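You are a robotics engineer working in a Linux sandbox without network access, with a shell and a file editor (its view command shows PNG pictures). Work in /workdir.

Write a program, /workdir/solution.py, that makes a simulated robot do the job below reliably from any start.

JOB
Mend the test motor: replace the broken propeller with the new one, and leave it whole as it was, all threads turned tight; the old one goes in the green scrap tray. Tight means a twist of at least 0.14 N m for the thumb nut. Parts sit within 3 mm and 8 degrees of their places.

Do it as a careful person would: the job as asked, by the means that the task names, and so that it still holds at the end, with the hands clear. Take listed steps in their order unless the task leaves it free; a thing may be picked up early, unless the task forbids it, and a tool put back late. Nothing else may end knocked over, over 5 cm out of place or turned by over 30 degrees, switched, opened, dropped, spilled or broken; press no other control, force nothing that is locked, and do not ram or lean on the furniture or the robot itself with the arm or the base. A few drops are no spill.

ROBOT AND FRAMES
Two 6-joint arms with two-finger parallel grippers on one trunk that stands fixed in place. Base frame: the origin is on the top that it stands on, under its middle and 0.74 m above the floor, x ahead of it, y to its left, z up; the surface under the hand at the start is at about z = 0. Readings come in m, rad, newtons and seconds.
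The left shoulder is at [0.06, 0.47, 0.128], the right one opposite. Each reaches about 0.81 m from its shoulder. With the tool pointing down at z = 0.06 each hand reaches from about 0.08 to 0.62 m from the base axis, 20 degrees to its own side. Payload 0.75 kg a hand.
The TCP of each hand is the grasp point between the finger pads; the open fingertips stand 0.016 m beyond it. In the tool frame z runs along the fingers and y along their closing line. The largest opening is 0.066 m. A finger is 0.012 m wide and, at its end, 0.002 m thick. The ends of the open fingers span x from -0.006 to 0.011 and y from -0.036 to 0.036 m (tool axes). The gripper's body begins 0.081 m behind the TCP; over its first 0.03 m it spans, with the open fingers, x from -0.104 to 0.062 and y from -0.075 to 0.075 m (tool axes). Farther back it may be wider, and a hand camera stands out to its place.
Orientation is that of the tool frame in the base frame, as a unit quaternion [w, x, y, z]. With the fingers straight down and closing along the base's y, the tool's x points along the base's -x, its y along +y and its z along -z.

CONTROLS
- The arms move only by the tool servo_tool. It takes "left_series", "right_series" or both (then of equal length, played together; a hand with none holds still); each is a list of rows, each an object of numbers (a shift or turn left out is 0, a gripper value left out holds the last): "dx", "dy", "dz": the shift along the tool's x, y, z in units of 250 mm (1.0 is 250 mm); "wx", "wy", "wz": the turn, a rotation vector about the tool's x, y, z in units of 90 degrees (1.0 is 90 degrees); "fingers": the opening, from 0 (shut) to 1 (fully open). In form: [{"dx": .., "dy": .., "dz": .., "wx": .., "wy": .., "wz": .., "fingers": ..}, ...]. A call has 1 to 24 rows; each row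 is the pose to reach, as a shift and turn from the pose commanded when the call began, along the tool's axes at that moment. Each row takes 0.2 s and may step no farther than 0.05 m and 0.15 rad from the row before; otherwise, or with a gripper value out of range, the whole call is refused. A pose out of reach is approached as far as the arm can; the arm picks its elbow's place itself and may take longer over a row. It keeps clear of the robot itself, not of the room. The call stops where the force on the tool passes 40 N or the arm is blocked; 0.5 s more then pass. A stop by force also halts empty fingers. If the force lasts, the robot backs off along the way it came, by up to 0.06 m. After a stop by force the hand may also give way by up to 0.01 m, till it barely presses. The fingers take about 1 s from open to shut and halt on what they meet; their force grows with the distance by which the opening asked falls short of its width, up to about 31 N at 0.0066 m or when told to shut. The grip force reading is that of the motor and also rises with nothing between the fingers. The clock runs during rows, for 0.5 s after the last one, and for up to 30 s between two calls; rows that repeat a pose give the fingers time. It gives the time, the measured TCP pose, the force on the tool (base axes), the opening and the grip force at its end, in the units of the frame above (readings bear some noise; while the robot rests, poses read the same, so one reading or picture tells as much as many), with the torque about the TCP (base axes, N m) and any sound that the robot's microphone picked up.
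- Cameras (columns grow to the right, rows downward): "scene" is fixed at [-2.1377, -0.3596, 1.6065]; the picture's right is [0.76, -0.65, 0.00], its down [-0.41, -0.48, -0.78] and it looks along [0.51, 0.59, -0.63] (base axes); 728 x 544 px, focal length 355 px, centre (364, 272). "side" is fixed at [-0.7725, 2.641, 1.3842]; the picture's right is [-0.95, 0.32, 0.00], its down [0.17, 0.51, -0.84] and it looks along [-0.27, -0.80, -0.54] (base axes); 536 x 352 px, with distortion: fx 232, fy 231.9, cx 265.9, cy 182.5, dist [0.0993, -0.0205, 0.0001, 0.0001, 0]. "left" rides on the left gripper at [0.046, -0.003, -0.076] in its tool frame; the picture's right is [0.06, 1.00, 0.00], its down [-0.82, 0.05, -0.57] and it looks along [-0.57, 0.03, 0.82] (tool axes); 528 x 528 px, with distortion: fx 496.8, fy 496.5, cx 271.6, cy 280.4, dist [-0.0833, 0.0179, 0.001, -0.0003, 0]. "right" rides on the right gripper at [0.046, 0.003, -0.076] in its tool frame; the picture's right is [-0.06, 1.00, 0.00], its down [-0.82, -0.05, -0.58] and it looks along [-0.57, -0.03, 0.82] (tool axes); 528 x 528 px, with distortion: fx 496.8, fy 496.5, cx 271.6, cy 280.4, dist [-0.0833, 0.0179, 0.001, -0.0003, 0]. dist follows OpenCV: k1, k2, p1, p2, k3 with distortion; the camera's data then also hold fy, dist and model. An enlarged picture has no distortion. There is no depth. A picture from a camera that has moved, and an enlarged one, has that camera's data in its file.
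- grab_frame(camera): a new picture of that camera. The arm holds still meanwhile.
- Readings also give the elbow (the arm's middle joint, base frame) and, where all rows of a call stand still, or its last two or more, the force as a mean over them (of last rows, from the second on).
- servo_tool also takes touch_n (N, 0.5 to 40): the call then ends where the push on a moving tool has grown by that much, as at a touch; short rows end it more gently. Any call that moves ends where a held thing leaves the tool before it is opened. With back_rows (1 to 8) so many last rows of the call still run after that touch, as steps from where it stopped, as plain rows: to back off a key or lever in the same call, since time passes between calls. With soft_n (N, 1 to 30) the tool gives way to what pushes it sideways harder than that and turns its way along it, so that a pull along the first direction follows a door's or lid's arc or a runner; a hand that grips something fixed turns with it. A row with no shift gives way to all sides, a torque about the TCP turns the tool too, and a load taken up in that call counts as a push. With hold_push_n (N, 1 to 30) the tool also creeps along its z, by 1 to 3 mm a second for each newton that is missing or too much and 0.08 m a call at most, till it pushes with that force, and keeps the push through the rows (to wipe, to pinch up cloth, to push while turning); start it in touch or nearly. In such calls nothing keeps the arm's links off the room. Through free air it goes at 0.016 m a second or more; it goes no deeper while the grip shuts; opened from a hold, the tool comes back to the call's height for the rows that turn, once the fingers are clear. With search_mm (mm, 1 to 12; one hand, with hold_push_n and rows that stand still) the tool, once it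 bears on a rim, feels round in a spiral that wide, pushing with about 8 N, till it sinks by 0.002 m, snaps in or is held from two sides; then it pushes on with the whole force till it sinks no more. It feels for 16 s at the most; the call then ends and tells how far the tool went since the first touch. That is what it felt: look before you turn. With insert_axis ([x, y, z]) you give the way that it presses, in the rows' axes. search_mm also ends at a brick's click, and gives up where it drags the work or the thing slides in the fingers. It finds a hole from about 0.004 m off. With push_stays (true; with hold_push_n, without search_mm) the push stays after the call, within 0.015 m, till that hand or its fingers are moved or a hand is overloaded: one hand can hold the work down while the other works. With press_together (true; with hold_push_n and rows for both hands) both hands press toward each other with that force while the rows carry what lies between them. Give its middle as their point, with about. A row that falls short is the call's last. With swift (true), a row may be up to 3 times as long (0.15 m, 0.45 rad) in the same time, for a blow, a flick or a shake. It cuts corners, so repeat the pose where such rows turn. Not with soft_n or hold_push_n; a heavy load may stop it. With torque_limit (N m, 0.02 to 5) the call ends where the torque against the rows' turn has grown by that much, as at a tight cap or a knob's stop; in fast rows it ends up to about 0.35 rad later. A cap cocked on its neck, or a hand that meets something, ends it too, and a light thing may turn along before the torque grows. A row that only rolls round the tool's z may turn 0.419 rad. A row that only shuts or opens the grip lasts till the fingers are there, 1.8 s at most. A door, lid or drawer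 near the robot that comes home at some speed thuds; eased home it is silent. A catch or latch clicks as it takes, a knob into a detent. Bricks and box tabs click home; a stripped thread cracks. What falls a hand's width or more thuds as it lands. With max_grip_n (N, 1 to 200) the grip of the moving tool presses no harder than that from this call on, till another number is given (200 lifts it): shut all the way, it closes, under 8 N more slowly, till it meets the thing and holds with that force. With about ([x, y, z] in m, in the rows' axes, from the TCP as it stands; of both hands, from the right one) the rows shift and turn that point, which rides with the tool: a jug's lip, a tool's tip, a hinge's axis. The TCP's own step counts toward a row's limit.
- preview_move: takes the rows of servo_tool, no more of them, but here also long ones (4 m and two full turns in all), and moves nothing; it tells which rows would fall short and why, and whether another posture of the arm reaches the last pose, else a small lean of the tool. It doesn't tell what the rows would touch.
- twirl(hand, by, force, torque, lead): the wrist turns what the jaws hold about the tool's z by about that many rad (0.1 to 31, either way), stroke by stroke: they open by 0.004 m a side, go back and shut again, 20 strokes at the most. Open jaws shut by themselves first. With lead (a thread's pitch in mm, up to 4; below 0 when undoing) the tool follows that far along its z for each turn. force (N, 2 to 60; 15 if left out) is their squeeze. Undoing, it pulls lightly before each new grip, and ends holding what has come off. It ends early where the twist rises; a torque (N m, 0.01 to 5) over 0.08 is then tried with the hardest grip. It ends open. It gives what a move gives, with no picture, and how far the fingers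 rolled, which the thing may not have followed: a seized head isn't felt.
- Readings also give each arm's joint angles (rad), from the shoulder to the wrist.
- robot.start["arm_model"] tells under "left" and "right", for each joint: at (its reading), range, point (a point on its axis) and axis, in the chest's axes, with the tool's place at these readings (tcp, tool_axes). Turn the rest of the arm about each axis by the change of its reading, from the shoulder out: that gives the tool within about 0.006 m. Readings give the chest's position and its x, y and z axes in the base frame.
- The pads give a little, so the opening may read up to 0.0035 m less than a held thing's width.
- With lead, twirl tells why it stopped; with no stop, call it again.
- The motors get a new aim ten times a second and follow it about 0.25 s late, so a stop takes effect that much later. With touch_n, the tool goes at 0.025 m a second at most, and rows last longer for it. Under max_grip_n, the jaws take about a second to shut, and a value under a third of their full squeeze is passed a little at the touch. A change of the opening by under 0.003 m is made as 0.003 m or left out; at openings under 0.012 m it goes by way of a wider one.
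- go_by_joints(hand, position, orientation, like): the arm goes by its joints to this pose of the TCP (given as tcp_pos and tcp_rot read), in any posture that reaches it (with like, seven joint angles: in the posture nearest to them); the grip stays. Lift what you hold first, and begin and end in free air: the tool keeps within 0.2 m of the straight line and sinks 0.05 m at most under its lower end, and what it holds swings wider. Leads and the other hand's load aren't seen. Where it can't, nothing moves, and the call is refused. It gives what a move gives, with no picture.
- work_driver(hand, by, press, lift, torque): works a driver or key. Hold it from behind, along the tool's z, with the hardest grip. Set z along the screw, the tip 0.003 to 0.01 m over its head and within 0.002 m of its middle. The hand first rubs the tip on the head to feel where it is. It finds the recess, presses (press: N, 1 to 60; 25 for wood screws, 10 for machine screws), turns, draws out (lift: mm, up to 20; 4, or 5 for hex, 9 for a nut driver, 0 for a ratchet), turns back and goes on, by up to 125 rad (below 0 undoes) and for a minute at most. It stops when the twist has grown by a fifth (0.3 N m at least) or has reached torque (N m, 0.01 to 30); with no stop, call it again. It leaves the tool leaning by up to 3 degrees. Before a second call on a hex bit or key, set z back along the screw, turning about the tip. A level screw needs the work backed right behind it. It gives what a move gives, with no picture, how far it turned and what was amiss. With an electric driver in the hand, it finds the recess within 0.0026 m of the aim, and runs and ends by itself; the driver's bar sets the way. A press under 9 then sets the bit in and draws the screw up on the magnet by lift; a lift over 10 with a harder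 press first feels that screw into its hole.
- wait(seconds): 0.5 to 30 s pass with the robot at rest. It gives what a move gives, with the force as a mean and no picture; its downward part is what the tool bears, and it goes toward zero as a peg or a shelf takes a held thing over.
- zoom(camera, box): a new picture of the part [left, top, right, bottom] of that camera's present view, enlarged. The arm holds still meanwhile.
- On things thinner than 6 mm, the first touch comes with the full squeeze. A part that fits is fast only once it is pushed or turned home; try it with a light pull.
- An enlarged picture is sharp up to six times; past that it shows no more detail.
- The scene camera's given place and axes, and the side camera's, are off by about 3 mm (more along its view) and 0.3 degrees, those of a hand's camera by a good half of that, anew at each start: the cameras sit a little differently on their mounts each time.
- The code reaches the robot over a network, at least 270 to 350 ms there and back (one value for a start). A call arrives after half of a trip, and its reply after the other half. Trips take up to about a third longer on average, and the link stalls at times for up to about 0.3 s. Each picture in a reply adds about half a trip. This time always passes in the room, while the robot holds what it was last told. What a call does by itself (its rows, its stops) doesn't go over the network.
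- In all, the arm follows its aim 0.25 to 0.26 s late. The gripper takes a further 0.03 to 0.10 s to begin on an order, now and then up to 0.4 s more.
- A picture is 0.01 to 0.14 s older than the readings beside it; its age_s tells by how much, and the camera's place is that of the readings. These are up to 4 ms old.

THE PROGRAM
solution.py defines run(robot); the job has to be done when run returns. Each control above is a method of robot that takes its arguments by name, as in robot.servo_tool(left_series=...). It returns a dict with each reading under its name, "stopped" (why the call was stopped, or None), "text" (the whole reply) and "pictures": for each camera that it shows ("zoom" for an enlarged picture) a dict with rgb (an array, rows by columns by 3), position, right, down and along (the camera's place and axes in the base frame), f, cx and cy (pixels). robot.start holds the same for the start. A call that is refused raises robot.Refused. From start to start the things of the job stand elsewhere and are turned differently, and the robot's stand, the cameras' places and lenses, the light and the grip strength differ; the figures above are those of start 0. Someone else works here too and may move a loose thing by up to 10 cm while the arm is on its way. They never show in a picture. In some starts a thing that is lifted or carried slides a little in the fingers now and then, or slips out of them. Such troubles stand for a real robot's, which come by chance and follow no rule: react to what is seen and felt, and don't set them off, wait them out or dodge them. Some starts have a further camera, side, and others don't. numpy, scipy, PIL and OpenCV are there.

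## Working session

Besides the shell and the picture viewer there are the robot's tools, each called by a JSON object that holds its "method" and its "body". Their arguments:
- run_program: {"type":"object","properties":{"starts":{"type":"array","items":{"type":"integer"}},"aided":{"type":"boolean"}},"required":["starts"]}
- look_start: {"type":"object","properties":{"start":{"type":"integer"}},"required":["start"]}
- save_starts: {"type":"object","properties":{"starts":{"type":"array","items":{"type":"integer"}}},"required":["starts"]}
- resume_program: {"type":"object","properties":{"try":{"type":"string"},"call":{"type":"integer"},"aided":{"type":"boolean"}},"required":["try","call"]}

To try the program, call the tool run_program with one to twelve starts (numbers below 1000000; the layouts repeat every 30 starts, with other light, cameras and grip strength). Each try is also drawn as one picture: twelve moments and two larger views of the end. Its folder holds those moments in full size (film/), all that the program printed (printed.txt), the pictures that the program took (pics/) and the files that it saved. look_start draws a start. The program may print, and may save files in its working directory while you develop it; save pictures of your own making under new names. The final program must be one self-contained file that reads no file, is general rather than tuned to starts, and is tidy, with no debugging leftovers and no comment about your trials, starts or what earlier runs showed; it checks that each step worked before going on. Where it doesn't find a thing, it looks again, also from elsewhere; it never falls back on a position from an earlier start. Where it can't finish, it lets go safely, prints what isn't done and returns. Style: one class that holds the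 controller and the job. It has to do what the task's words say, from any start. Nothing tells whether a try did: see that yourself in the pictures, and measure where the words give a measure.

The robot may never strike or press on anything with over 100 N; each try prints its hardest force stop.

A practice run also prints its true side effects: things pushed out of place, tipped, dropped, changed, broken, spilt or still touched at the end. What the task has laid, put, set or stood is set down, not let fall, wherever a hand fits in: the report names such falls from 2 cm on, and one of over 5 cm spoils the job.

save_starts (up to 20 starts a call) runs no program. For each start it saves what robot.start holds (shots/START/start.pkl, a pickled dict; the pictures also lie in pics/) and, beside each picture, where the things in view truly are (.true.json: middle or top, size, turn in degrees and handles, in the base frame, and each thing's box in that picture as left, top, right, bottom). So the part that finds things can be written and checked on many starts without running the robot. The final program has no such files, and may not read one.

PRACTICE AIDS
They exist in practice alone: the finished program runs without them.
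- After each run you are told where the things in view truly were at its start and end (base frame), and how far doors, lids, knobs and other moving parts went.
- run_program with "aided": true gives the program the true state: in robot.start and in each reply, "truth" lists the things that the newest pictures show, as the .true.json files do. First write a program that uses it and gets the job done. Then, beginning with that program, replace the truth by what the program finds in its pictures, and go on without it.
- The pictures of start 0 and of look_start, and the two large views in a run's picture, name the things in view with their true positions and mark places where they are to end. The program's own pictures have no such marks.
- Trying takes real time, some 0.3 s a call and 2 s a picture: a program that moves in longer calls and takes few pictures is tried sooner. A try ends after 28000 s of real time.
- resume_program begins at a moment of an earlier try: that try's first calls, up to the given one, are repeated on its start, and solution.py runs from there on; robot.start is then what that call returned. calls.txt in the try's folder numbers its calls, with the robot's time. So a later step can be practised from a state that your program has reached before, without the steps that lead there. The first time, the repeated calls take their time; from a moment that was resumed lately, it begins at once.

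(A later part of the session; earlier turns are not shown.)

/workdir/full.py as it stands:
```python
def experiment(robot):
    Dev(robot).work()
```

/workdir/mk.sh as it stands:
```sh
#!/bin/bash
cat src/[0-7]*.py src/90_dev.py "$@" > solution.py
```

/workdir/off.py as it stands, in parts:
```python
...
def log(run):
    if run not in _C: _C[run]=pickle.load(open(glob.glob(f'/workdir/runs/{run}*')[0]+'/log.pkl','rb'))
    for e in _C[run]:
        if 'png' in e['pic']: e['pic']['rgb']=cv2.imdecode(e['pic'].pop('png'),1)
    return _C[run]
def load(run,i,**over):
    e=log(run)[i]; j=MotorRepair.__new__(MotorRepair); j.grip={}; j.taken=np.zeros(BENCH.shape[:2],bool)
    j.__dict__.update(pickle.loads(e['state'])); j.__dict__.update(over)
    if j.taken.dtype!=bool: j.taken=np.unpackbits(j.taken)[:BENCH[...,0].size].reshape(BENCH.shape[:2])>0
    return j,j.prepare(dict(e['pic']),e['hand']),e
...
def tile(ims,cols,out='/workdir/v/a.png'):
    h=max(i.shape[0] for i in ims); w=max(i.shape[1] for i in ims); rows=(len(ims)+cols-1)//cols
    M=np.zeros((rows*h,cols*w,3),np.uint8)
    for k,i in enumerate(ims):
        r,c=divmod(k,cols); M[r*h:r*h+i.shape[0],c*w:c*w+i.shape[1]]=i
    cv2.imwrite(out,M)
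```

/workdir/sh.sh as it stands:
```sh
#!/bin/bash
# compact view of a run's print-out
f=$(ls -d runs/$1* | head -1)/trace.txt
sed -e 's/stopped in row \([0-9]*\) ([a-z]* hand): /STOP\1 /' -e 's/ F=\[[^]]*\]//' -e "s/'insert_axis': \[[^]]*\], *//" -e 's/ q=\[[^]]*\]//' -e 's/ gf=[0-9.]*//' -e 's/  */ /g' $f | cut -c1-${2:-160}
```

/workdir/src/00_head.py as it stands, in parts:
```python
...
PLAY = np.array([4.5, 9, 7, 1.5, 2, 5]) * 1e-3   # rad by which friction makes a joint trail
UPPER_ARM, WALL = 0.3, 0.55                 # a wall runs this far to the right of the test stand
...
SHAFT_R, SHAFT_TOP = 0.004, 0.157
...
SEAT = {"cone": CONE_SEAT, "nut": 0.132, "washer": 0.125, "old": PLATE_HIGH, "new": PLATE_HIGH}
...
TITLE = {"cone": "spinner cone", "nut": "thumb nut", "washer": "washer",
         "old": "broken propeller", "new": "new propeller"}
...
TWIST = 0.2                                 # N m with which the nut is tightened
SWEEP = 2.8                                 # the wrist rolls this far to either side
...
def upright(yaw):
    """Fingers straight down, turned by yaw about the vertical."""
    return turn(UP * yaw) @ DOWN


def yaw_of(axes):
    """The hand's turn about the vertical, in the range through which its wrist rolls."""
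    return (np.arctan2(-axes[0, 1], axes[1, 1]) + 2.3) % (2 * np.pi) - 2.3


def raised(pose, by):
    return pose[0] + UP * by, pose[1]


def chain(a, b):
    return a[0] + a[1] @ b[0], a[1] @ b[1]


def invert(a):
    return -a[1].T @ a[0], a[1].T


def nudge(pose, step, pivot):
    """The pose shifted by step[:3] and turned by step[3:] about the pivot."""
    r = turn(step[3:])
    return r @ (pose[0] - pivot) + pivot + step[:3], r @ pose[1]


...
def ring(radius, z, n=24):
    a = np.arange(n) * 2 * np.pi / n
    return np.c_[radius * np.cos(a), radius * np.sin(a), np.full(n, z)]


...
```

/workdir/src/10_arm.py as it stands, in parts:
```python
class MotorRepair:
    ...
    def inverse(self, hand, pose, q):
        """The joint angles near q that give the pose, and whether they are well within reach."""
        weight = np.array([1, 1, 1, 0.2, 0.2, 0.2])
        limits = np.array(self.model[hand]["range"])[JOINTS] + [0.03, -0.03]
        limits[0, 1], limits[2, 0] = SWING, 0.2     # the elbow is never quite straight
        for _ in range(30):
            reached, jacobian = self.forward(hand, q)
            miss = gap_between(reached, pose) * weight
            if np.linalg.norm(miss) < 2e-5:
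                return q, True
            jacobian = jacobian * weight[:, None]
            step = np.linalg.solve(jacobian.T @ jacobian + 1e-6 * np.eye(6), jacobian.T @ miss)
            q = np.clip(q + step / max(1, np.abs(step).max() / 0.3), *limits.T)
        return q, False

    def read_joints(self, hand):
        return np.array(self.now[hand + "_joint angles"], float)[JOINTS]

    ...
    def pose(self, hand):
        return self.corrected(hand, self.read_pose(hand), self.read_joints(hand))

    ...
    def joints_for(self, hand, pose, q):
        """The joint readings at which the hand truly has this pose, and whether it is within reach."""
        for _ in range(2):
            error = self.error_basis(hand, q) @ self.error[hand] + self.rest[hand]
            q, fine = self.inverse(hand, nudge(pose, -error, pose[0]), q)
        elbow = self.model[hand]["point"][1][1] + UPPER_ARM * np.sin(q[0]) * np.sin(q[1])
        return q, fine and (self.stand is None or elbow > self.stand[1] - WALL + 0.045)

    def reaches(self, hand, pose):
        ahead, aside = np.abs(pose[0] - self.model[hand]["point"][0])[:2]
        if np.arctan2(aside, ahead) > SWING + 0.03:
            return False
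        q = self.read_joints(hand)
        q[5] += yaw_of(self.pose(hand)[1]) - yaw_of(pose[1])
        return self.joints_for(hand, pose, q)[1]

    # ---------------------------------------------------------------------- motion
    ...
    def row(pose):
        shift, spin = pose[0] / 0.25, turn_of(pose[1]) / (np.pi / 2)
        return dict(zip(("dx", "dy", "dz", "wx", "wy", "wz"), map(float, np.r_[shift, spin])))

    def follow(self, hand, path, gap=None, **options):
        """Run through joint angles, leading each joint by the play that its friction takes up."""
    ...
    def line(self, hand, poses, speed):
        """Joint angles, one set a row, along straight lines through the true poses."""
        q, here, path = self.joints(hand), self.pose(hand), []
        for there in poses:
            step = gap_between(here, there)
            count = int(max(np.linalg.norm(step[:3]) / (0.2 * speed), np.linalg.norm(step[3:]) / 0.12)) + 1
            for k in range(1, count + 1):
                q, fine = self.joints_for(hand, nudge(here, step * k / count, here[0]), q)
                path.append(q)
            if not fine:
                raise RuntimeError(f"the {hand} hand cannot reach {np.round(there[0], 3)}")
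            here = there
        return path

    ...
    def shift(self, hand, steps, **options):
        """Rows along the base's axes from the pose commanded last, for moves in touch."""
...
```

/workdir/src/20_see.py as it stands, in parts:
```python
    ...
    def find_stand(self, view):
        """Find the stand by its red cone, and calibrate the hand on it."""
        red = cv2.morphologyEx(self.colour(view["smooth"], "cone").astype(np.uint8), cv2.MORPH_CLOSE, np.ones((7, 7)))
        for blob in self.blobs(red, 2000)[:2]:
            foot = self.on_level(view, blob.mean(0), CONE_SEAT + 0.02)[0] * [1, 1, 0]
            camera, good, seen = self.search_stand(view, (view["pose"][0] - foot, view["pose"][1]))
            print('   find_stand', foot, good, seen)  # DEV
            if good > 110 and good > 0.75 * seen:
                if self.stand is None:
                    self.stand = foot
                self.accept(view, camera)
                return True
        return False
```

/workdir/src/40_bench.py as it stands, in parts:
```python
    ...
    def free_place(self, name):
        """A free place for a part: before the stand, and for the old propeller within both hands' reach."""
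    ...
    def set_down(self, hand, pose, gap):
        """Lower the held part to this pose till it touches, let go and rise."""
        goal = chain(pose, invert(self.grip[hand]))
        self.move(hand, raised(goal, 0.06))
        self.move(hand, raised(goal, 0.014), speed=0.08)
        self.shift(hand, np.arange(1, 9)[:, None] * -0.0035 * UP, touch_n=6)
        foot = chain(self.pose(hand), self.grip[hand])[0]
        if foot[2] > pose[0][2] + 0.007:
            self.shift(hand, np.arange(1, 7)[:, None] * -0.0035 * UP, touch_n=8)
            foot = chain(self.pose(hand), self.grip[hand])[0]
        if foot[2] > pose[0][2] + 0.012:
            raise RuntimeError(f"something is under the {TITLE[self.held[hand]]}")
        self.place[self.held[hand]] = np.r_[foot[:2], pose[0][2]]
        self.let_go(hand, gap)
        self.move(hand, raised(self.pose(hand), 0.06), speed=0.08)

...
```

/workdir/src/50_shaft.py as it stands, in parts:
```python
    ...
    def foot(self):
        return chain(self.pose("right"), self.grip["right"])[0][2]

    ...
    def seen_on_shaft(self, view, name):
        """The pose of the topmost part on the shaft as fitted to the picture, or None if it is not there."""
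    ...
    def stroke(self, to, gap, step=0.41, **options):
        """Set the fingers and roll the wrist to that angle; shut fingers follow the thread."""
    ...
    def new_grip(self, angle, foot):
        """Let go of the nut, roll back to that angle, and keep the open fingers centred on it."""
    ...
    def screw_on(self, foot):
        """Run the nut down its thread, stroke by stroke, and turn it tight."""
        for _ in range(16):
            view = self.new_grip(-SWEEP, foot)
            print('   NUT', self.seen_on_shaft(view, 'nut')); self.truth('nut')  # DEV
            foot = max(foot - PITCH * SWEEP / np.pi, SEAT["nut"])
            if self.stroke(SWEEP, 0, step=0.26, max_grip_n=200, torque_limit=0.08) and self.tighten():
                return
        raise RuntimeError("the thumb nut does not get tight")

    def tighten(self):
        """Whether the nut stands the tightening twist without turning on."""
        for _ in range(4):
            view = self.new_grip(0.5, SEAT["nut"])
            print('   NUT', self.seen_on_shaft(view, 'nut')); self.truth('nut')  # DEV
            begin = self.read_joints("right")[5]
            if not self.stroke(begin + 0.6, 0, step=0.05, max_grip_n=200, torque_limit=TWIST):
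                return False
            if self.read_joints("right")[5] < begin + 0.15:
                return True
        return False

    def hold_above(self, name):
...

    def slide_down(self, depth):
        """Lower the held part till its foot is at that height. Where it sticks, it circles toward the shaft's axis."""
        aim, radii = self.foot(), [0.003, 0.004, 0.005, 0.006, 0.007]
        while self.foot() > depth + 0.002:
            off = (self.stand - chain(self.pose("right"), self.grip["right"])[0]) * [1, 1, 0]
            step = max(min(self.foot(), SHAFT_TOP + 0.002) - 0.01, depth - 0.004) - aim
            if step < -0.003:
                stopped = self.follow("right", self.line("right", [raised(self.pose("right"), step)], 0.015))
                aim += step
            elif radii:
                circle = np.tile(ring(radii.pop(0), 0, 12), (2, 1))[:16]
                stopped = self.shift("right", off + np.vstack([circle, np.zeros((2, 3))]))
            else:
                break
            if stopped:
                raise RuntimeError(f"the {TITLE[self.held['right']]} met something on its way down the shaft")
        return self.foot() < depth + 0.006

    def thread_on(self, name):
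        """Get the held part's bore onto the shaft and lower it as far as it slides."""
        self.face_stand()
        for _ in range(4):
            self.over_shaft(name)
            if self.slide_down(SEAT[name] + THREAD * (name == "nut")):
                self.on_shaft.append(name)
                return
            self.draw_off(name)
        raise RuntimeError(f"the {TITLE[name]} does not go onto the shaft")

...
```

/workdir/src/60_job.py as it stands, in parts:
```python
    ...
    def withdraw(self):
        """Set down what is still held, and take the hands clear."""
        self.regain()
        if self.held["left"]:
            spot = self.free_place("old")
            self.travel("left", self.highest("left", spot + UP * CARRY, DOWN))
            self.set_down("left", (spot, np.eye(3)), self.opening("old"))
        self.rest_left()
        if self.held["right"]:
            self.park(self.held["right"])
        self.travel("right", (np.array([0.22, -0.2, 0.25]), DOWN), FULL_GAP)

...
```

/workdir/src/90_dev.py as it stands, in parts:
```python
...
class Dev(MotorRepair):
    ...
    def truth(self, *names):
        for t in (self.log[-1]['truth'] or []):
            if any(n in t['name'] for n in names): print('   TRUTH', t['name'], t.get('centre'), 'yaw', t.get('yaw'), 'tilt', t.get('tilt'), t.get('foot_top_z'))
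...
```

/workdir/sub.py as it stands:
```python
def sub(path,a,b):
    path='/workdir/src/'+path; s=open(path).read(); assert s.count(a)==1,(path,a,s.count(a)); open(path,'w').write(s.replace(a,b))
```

View /workdir/v/a.png

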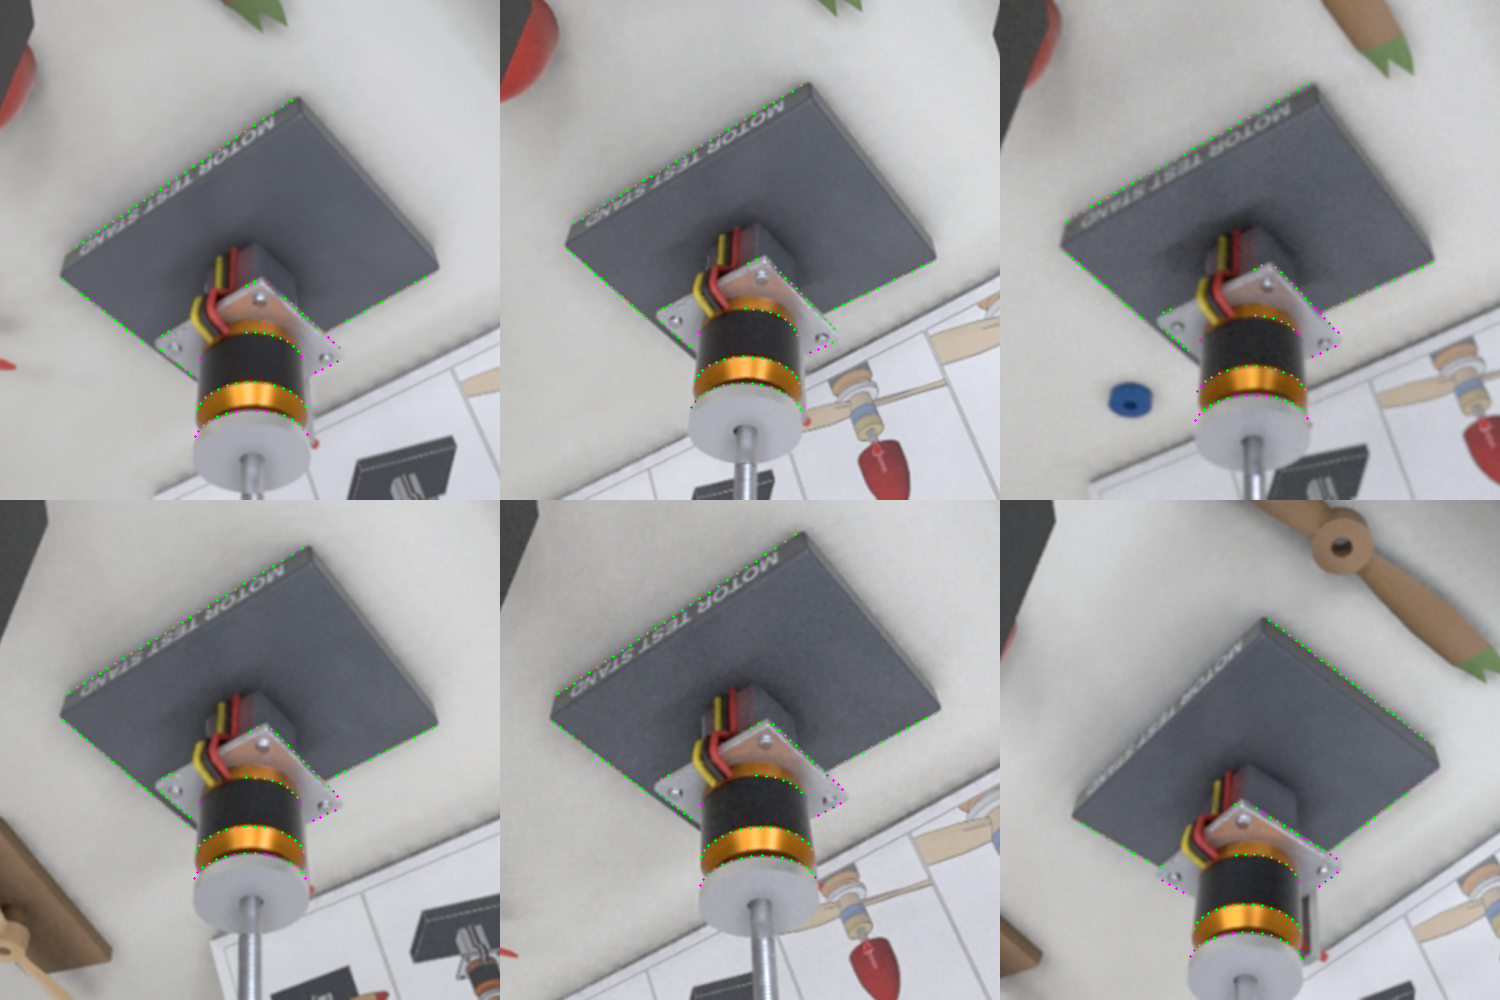

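```bash
cd /workdir; cat > an4.py <<'EOF'
import sys; from off import *
np.set_printoptions(precision=1,suppress=True,linewidth=200)
for run in sys.argv[1:]:
    rec=pickle.load(open(glob.glob(f'/workdir/runs/{run}')[0]+'/rec.pkl','rb'))
    R=[r for r in rec if 'goal' in r and r['hand']=='right' and not r['stopped'] and r['n']<300]
    out=[]
    for k in range(5):
        v=[]; u=[]
        for r in R:
            d=r['goal'][k]-r['q0'][k]; miss=(r['q'][k]-r['goal'][k])*np.sign(d)*1000
            if 0.012<abs(d)<0.25:
                if r['play0'][k]*r['play1'][k]<0 and abs(r['play1'][k]-r['play0'][k])>1.8*PLAY[k]: v.append(miss)
                elif abs(r['play1'][k]-r['play0'][k])<0.1*PLAY[k]: u.append(miss)
        f=lambda v:'%2d %5.1f+-%4.1f'%(len(v),np.median(v),1.48*np.median(np.abs(v-np.median(v)))) if v else ' '*14
        out.append(f(v)+' /'+f(u))
    print(run[4:].ljust(8),' | '.join(out[:3]+out[4:]))
EOF
python an4.py 030_start0 030_start2 030_start3 030_start4 030_start5 030_start16
cat > tmp_a.py <<'EOF'
from off import *
L=log('030_start5'); j,v,e=load('030_start5',len(L)-1)
rec=pickle.load(open('runs/030_start5/rec.pkl','rb')); print(j.stand, rec[-1]['q'])
for z in np.arange(0.19,0.15,-0.005):
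    for yaw in (0,-0.4):
        p=(np.array([0.29,0.04,z]),upright(yaw)); q=rec[-1]['q'].copy(); q[5]+=yaw_of(rec[-1]['pose'][1])-yaw
        print(z,yaw,j.joints_for('right',p,q))
EOF
python tmp_a.py | head -8
```

```text
start0   14   0.8+- 4.3 /15  -0.8+- 3.1 | 36  -0.2+-10.9 /20   3.3+- 8.3 | 13  -0.8+- 8.6 /35   1.4+- 7.4 | 24   1.4+- 8.3 /39   0.9+- 5.4
start2    5   0.8+- 4.9 / 6  -0.0+- 1.8 | 16   1.8+-13.3 /10   5.4+- 5.7 |  8  11.9+- 8.4 /11   1.7+- 4.2 |  9   3.5+- 2.9 /13   3.7+- 8.7
start3   14   3.3+- 1.6 /17   1.5+- 2.3 | 16  -2.1+- 4.1 /26   1.5+- 2.8 | 22   0.5+- 6.6 /38   0.7+- 5.0 | 27  -0.3+- 4.4 /42   0.5+- 4.8
start4    6   2.2+- 2.0 / 6   0.5+- 1.8 | 13   1.0+-20.1 /12   0.2+- 4.9 |  6  11.8+- 4.1 /11   5.0+- 5.6 |  6   3.5+-10.5 /12   1.5+- 6.0
start5    5   0.4+- 5.3 / 5  -0.7+- 3.2 | 12   4.0+-20.7 /10  -0.0+- 5.3 |  5  21.3+-21.8 / 9  -1.6+- 5.6 |  7  -0.3+-13.9 / 9  -1.1+- 4.4
start16  12   0.7+- 2.2 /10   1.4+- 3.4 | 18  -0.6+- 7.3 /18   1.6+- 2.6 | 17  -5.8+- 8.9 /28  -0.3+- 4.6 | 25  -0.0+- 5.8 /32   0.9+- 5.6
[ 0.41 -0.04  0.  ] [ 0.94  0.78  0.5  -0.07  1.85  2.5 ]
0.19 0 (array([ 1.21,  1.09,  0.2 , -0.1 ,  2.17,  1.16]), False)
0.19 -0.4 (array([ 1.21,  1.09,  0.2 , -0.1 ,  2.17,  1.56]), False)
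0.185 0 (array([ 1.21,  0.98,  0.2 , -0.09,  2.04,  1.18]), False)
0.185 -0.4 (array([ 1.21,  0.98,  0.2 , -0.09,  2.04,  1.58]), False)
0.18 0 (array([ 1.21,  0.88,  0.34, -0.08,  1.92,  1.2 ]), np.True_)
0.18 -0.4 (array([ 1.21,  0.88,  0.34, -0.08,  1.92,  1.6 ]), np.True_)
0.175 0 (array([ 1.21,  0.85,  0.41, -0.08,  1.88,  1.2 ]), np.True_)
```

```bash
cd /workdir; cat > /tmp/ed.py <<'EOF'
from sub import sub
sub('20_see.py','''                    self.stand = foot
''','''                    self.stand = (view["read"][0] - chain(camera, invert(self.mount["right"]))[0]) * [1, 1, 0]
''')
sub('10_arm.py','''"""The joint angles near q that give the pose, and whether they are well within reach."""''','''"""The joint angles near q that come nearest to the pose, and by how much they miss it."""''')
sub('10_arm.py','''                return q, True
''','''                break
''')
sub('10_arm.py','''        return q, False
''','''        return q, np.linalg.norm(miss)
''')
sub('10_arm.py','''"""The joint readings at which the hand truly has this pose, and whether it is within reach."""''','''"""The joint readings at which the hand truly has this pose, and by how much it is out of reach."""''')
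sub('10_arm.py','''            q, fine = self.inverse(hand, nudge''','''            q, miss = self.inverse(hand, nudge''')
sub('10_arm.py','''        return q, fine and (self.stand is None or elbow > self.stand[1] - WALL + 0.045)
''','''        return q, miss if self.stand is None else max(miss, self.stand[1] - WALL + 0.048 - elbow)
''')
sub('10_arm.py','''        return self.joints_for(hand, pose, q)[1]
''','''        q, miss = self.joints_for(hand, pose, q)
        return miss < 1e-4 and q[2] > 0.3
''')
sub('10_arm.py','''                q, fine = self.joints_for(hand, nudge(here''','''                q, miss = self.joints_for(hand, nudge(here''')
sub('10_arm.py','''            if not fine:
''','''            if miss > 0.004:
''')
sub('40_bench.py','''pose[0][2] + 0.012:''','''pose[0][2] + 0.016:''')
sub('50_shaft.py','''        """Whether the nut stands the tightening twist without turning on."""
        for _ in range(4):
            view = self.new_grip(0.5, SEAT["nut"])
            print('   NUT', self.seen_on_shaft(view, 'nut')); self.truth('nut')  # DEV
            begin = self.read_joints("right")[5]
            if not self.stroke(begin + 0.6, 0, step=0.05, max_grip_n=200, torque_limit=TWIST):
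                return False
            if self.read_joints("right")[5] < begin + 0.15:
                return True
        return False
''','''        """Turn the nut on slowly; whether it stops the wrist with the full twist twice in a row."""
        for _ in range(2):
            self.new_grip(0.5, SEAT["nut"])
            self.truth('nut', 'washer', 'new', 'plate')  # DEV
            if not self.stroke(1.2, 0, step=0.05, max_grip_n=200, torque_limit=TWIST):
                return False
        return True
''')
sub('50_shaft.py','''        for _ in range(16):
            view = self.new_grip(-SWEEP, foot)
            print('   NUT', self.seen_on_shaft(view, 'nut')); self.truth('nut')  # DEV
''','''        for _ in range(12):
            self.new_grip(-SWEEP, foot)
            self.truth('nut')  # DEV
''')
sub('60_job.py','''            spot = self.free_place("old")
''','''            spot = self.place["old"]
''')
EOF
python /tmp/ed.py; ./mk.sh full.py; python -c "import solution"; grep -n "fine" src/*.py; for s in 0 3; do ./sh.sh 030_start$s 150 | grep -v "fit_part\|^#[0-9]* look\|^ \[\|track\|NUT" | sed -n '/in tray/,$p' | grep -v "torque_limit': 0.08\|r15\|TRUTH thumb" | awk '/r18/{c++} /ON SHAFT/{print c+0, "circles;", $0; c=0} /TRUTH new.*0.119/{print}'; done;  ./sh.sh 030_start0 150 | tail -32 | grep -v "fit_part\|^#[0-9]* look"
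```

```text
src/00_head.py:7:The arms' readings are off by millimetres and degrees, so every fine step is
src/10_arm.py:65:        """The pose as read; the joints give its turn more finely than the quaternion does."""
src/10_arm.py:188:        """Work the hand up to a pose close by. Elbow and wrist do the fine part: they have little friction."""
src/30_parts.py:140:            sums = cv2.boxFilter(cv2.warpAffine(votes, spin, votes.shape[::-1]), -1, box, normalize=False,
src/30_parts.py:142:            cell = cv2.invertAffineTransform(spin) @ np.r_[np.argwhere(sums > sums.max() - 10).mean(0)[::-1], 1]
6 circles;  ON SHAFT new (array([ -0.32, 0.07, 113.89]), array([ -0.02, -0.01, -89.37]))
 TRUTH new propeller [0.39, -0.041, 0.119] yaw -90.0 tilt 0 [0.113, 0.125]
6 circles;  ON SHAFT washer (array([ 0.21, -0.17, 124.7 ]), array([ 0.02, -0.02, -90. ]))
 TRUTH new propeller [0.39, -0.041, 0.119] yaw -90.0 tilt 0 [0.113, 0.125]
1 circles;  ON SHAFT nut (array([ -0.78, 0.14, 133.45]), array([ 0.02, -0.01, -0. ]))
 TRUTH new propeller [0.39, -0.041, 0.119] yaw -90.0 tilt 0 [0.113, 0.125]
0 circles;  ON SHAFT cone (array([ 0.04, 0.03, 129.02]), array([ 0. , -0.05, -0. ]))
 TRUTH new propeller [0.39, -0.041, 0.119] yaw -90.0 tilt 0 [0.113, 0.125]
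2 circles;  ON SHAFT new (array([ 0.06, 0.07, 113.66]), array([ -0.02, -0. , -89.85]))
 TRUTH new propeller [0.34, -0.09, 0.119] yaw -90.0 tilt 0 [0.113, 0.125]
5 circles;  ON SHAFT washer (array([ 0.85, 0.42, 124.27]), array([ 0.03, 0. , -90. ]))
 TRUTH new propeller [0.34, -0.09, 0.119] yaw -90.0 tilt 0 [0.113, 0.125]
2 circles;  ON SHAFT nut (array([ -0.73, -0.03, 132.97]), array([ 0.02, -0.05, 0. ]))
 TRUTH new propeller [0.34, -0.09, 0.119] yaw -90.0 tilt 0 [0.113, 0.125]
0 circles;  ON SHAFT cone (array([ -0.01, -0. , 129.04]), array([ 0.01, -0.02, -0. ]))
 TRUTH new propeller [0.34, -0.09, 0.119] yaw -90.0 tilt 0 [0.113, 0.125]
 track 32 32 [-1.26 0.06 -0.53 0.02 -0.47 0.05]
#251 [578] servo r4 p=[ 2.1 0.3 184.8] r=[ 0.2 -0.4 -0.1] Tz=-0.07 gap=39.6 j7=0.911 
 grip True cone [ 1.1 -0.28 16.75] lean [-0.39 -0.21] yaw 0.0
 TRUTH spinner cone [0.393, -0.042, 0.192] yaw -76.0 tilt 1 [0.166, 0.218]
 track 56 61 [ 0.55 0.63 -0.51 -0.09 0.17 -0.32]
#253 [580] servo r2 p=[ 2.6 0.4 183.7] r=[-0.3 0.1 -0.3] Tz=-0.05 gap=39.6 j7=0.909 
#254 [582] servo r2 p=[ 1.8 1.1 184.1] r=[-0. 0.2 -0.2] Tz=-0.09 gap=39.6 j7=0.908 
#255 [584] servo r7 p=[ 2. 1.1 161.2] r=[-0.6 0.7 -0.2] Tz=-0.02 gap=39.6 j7=0.908 
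#256 [586] servo r5 p=[ 1.8 1.2 150.5] r=[-0.4 0.5 -0.2] Tz=0.01 gap=39.6 j7=0.908 
#257 [588] servo r4 p=[ 2.1 1.1 147.5] r=[ 0. 0.2 -0.2] Tz=-0.06 gap=39.6 j7=0.908 
#258 [590] servo r2 p=[ 1.2 0.4 147.9] r=[ 0.1 0.1 -0.2] Tz=-0.01 gap=62.6 j7=0.908 
#259 [592] servo r4 p=[ 2.1 1.6 185.5] r=[-0.1 0.2 0.3] Tz=-0.06 gap=62.6 j7=0.899 
 track 89 117 [-2.3 -1.46 -1.85 0.31 -0.85 0.33]
#261 [594] servo r2 p=[ 3.2 0.2 188.7] r=[ 0. -1.2 0.1] Tz=0.05 gap=62.6 j7=0.906 
#262 [596] servo r2 p=[ 3.2 0.3 188.7] r=[ 0. -1.2 -0.1] Tz=0.06 gap=26.6 j7=0.909 
#263 [600] servo r24 {'touch_n': 24} p=[ 4.4 -0.8 180.3] r=[ 2.5 -3.2 -0.4] Tz=0.0 gap=29.5 j7=0.913 heard: snap | STOP18 the force on the tool change
#264 [602] servo r2 p=[ 3.7 -1.5 180.3] r=[ 2.3 -3.1 -0.4] Tz=0.0 gap=65.5 j7=0.913 
 TRUTH spinner cone [0.391, -0.041, 0.154] yaw -76.0 tilt 0 [0.129, 0.18]
#266 [605] servo r6 p=[-50.3 2.7 190.9] r=[-0.1 0.1 -0.2] Tz=0.07 gap=65.5 j7=0.995 
 track 171 174 [ 1.87 0.51 2.45 -0.17 0.81 -0.08]
 ON SHAFT cone (array([ 0.04, 0.03, 129.02]), array([ 0. , -0.05, -0. ]))
 TRUTH new propeller [0.39, -0.041, 0.119] yaw -90.0 tilt 0 [0.113, 0.125]
 TRUTH spinner cone [0.391, -0.041, 0.154] yaw -76.0 tilt 0 [0.129, 0.18]
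 TRUTH motor test stand [0.391, -0.041, 0.079] yaw -91.0 tilt 0 [0.0, 0.157]
The motor is mended.
#268 [609] servo r10 p=[-162.8 -162. 254.4] r=[ 0.6 -0.7 -0.1] Tz=0.07 gap=65.5 j7=1.018 
```

```bash
cd /workdir; for s in 0 3; do ./sh.sh 030_start$s 110 | grep -v "fit_part\|^#[0-9]* look\|^ \[\|NUT\|TRUTH" | sed -n '/in tray/,/ON SHAFT washer/p' | awk '/grip True/{n++} n>=2 && n<=2 || n>=4' | sed 's/ Tz.*//' | grep -v "p=\[-[0-9][0-9]"; echo; done
```

```text
 grip True new [ 1.03 -0.19 18.19] lean [ 0.19 -1.04] yaw -0.4
 track 35 35 [ 0.02 0.19 0. -0.08 -0.03 -0.09]
#146 [307] servo r2 p=[ 1.8 -2.4 181.3] r=[ -1.4 0.3 -90.2]
#147 [308] servo r2 p=[ 1.1 -1.8 180.8] r=[ -1.2 0.7 -89.9]
#148 [310] servo r5 p=[ 0.6 -2.9 176.3] r=[ -0.1 0.8 -89.9]
#149 [314] servo r18 p=[ 0.9 -2.5 176.2] r=[ -0.1 0.8 -89.9]
#150 [319] servo r18 p=[ 1.5 -1. 176. ] r=[ 0. 0.8 -89.9]
#151 [323] servo r18 p=[ 1.1 -0.6 176. ] r=[ -0.1 0.8 -89.8]
#152 [328] servo r18 p=[ -0.7 -1.3 170.9] r=[ -0.8 0.8 -89.8]
#153 [329] servo r3 p=[ -1.1 -1.2 162. ] r=[ -1.1 0.8 -89.8]
#154 [331] servo r3 p=[ -0.9 -1.1 154.3] r=[ -0.8 0.8 -89.9]
#155 [332] servo r3 p=[ -0.9 -1.2 146.8] r=[ -0.8 0.8 -89.9]
#156 [334] servo r3 p=[ -1. -1.3 146.8] r=[ 0.3 0.9 -89.9]
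#157 [338] servo r18 p=[ -0.2 -0.3 138. ] r=[ -1.4 0.9 -89.9]
#158 [340] servo r3 p=[ -0.8 -0.9 136.6] r=[ -0.6 0.8 -89.9]
#159 [342] servo r2 p=[ -1.2 -1.5 136.7] r=[ -0.6 0.8 -89.9]
#160 [344] servo r5 p=[ -3.7 -2.4 194.4] r=[ 0.2 0.4 -89.7]
 track 115 118 [ 2.99 0.36 1.07 -0.11 0.83 0.09]
 ON SHAFT new (array([ -0.32, 0.07, 113.89]), array([ -0.02, -0.01, -89.37]))
 grip True washer [ 3.6 -0.27 19.1 ] lean [-1.29 -0.08] yaw -0.0
 track 40 43 [ 0.24 1.2 -1.05 -0.43 -0.05 -0.07]
#176 [376] servo r2 p=[ 1.3 -2.9 187.4] r=[ -1.5 -1.6 -90.2]
#177 [379] servo r7 p=[ 1.3 -3.1 176.7] r=[ -0.1 -1.5 -90.3]
#178 [383] servo r18 p=[ 0.6 -4.4 176.6] r=[ 0.1 -1.4 -90.7]
#179 [388] servo r18 p=[ 1.7 -2.8 176.7] r=[ -0. -1.4 -90.6]
#180 [392] servo r18 p=[ 0.4 -4.1 176.7] r=[ 0.2 -1.4 -90.7]
#181 [397] servo r18 p=[ -0.7 -2.5 161.3] r=[ -1.8 -1.7 -90.6]
#182 [399] servo r6 p=[ -0.9 -2.9 158. ] r=[ -0.4 -1.5 -90.6]
#183 [400] servo r2 p=[ -0.5 -3.1 153.9] r=[ -0.4 -1.5 -90.6]
#184 [401] servo r2 p=[ -0.6 -2.8 148.6] r=[ -0.6 -1.5 -90.6]
#185 [403] servo r2 p=[ -0.8 -3. 147.7] r=[ -0.2 -1.5 -90.6]
#186 [407] servo r18 p=[ -0.9 -2.6 144.7] r=[ -0.4 -1.5 -90.5]
#187 [410] servo r2 p=[ -1. -3.1 145.3] r=[ -0.6 -1.5 -90.5]
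#188 [411] servo r4 p=[ -3.1 -3. 194.9] r=[ 0.3 0.3 -90.1]
 track 116 118 [ 1.96 -0.99 1.16 0.32 0.59 0.1 ]
 ON SHAFT washer (array([ 0.21, -0.17, 124.7 ]), array([ 0.02, -0.02, -90. ]))

 grip True new [ 1.6 -0.24 19.04] lean [-0.93 0.11] yaw -0.0
 track 29 29 [-0.07 0.17 -0.5 -0.07 0. 0.03]
#145 [365] servo r2 p=[ 0.9 -1.2 186.7] r=[ -0.7 0.2 -89.9]
#146 [367] servo r7 p=[ -0.3 -0.9 167. ] r=[ -0.8 0.5 -89.9]
#147 [369] servo r4 p=[ -0.4 -0.9 157.7] r=[ -0.8 0.5 -89.8]
#148 [371] servo r4 p=[ 0.1 -0.2 148.3] r=[ -0.7 0.5 -89.7]
#149 [372] servo r4 p=[ -0.1 -0.6 138.7] r=[ -0.8 0.5 -89.9]
#150 [374] servo r4 p=[ -0.1 -0.3 133.2] r=[ -0.5 0.7 -89.7]
#151 [376] servo r2 p=[ 0.4 0.3 133.2] r=[ -0.2 0.6 -89.7]
#152 [378] servo r5 p=[ -0.4 0.2 183.3] r=[ -1.1 -0.3 -90.1]
 track 114 118 [ 1.15 -0.43 0.87 0.15 0.55 -0.06]
 ON SHAFT new (array([ 0.06, 0.07, 113.66]), array([ -0.02, -0. , -89.85]))
#155 [387] servo r10 p=[ -0.1 -128.9 202.1] r=[ 0.2 -0.2 -0.1]
#157 [391] servo r11 p=[ 73.1 -130.6 49.1] r=[ 0.3 0.3 -0.1]
#159 [394] servo r4 {'touch_n': 12} p=[ 71.1 -127.7 21.7] r=[ 0.2 -0.2 0.3]
#161 [395] servo r2 p=[ 73.3 -130.5 19.5] r=[ 0.1 1.2 -0.2]
#162 [397] servo r2 {'max_grip_n': 200} p=[ 74.1 -130.1 19.7] r=[ 0.2 1.2 -0.2]
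#163 [399] servo r4 p=[ 72.4 -131.1 46.4] r=[-0.1 1.7 -0.3]
 grip True washer [ 3.01 -0.19 19.01] lean [-0.16 0.2 ] yaw 0.0
 track 41 44 [ 0.21 0.58 -0.03 0.02 -0.24 -0.04]
#168 [409] servo r2 p=[ 1.1 -3.1 187.7] r=[ -1.3 -0.1 -90.4]
#169 [412] servo r7 p=[ 1.2 -2.7 176.9] r=[ -0. 0.2 -90.4]
#170 [416] servo r18 p=[ 1.3 -2.6 176.8] r=[ 0.5 0.4 -90.5]
#171 [421] servo r18 p=[ 0.9 -3.5 176.4] r=[ 0.5 0.4 -90.6]
#172 [425] servo r18 p=[ -0.8 -2.3 167.2] r=[ -0.8 0.3 -90.6]
#173 [427] servo r4 p=[ -1. -2. 158.1] r=[ -0.6 0.4 -90.6]
#174 [429] servo r4 p=[ -0.9 -2.3 150.6] r=[ -0.2 0.4 -90.6]
#175 [430] servo r3 p=[ -1.1 -2.3 147.2] r=[ 0.2 0.5 -90.6]
#176 [435] servo r18 p=[ -0.5 -1.9 143.1] r=[ -0.6 0.3 -90.7]
#177 [438] servo r2 p=[ -0.2 -1.6 143.3] r=[ -0.6 0.4 -90.7]
#178 [440] servo r4 p=[ -2.3 -5.9 181. ] r=[ -1.4 -0.3 -90.5]
 track 115 118 [ 2.13 -0.94 1.12 0.02 0.75 0.01]
 ON SHAFT washer (array([ 0.85, 0.42, 124.27]), array([ 0.03, 0. , -90. ]))
```

```bash
cd /workdir; cat > /tmp/ed.py <<'EOF'
from sub import sub
s=open('src/50_shaft.py').read()
a=s.index('    def slide_down'); b=s.index('    def thread_on')
s=s[:a]+'''    def slide_down(self, depth):
        """Lower the held part till its foot is at that height. Where it sticks, it circles toward the shaft's axis."""
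        aim, circles = self.foot(), 0
        while self.foot() > depth + 0.002 and circles < 5:
            step = max(min(self.foot(), SHAFT_TOP + 0.002) - 0.01, depth - 0.004) - aim
            if step < -0.003:
                stopped = self.follow("right", self.line("right", [raised(self.pose("right"), step)], 0.015))
                aim, circles = aim + step, 0
            else:
                off = (self.stand - chain(self.pose("right"), self.grip["right"])[0]) * [1, 1, 0]
                circle = np.tile(ring(0.003 + 0.001 * circles, 0, 12), (2, 1))[:16]
                stopped = self.shift("right", off + np.vstack([circle, np.zeros((2, 3))]))
                circles += 1
            if stopped:
                raise RuntimeError(f"the {TITLE[self.held['right']]} met something on its way down the shaft")
            if self.foot() < depth + 0.005 and circles == 2:
                break
        return self.foot() < depth + 0.006

'''+s[b:]
open('src/50_shaft.py','w').write(s)
EOF
python /tmp/ed.py; ./mk.sh full.py; python -c "import solution"
```

```text
(no output)
```

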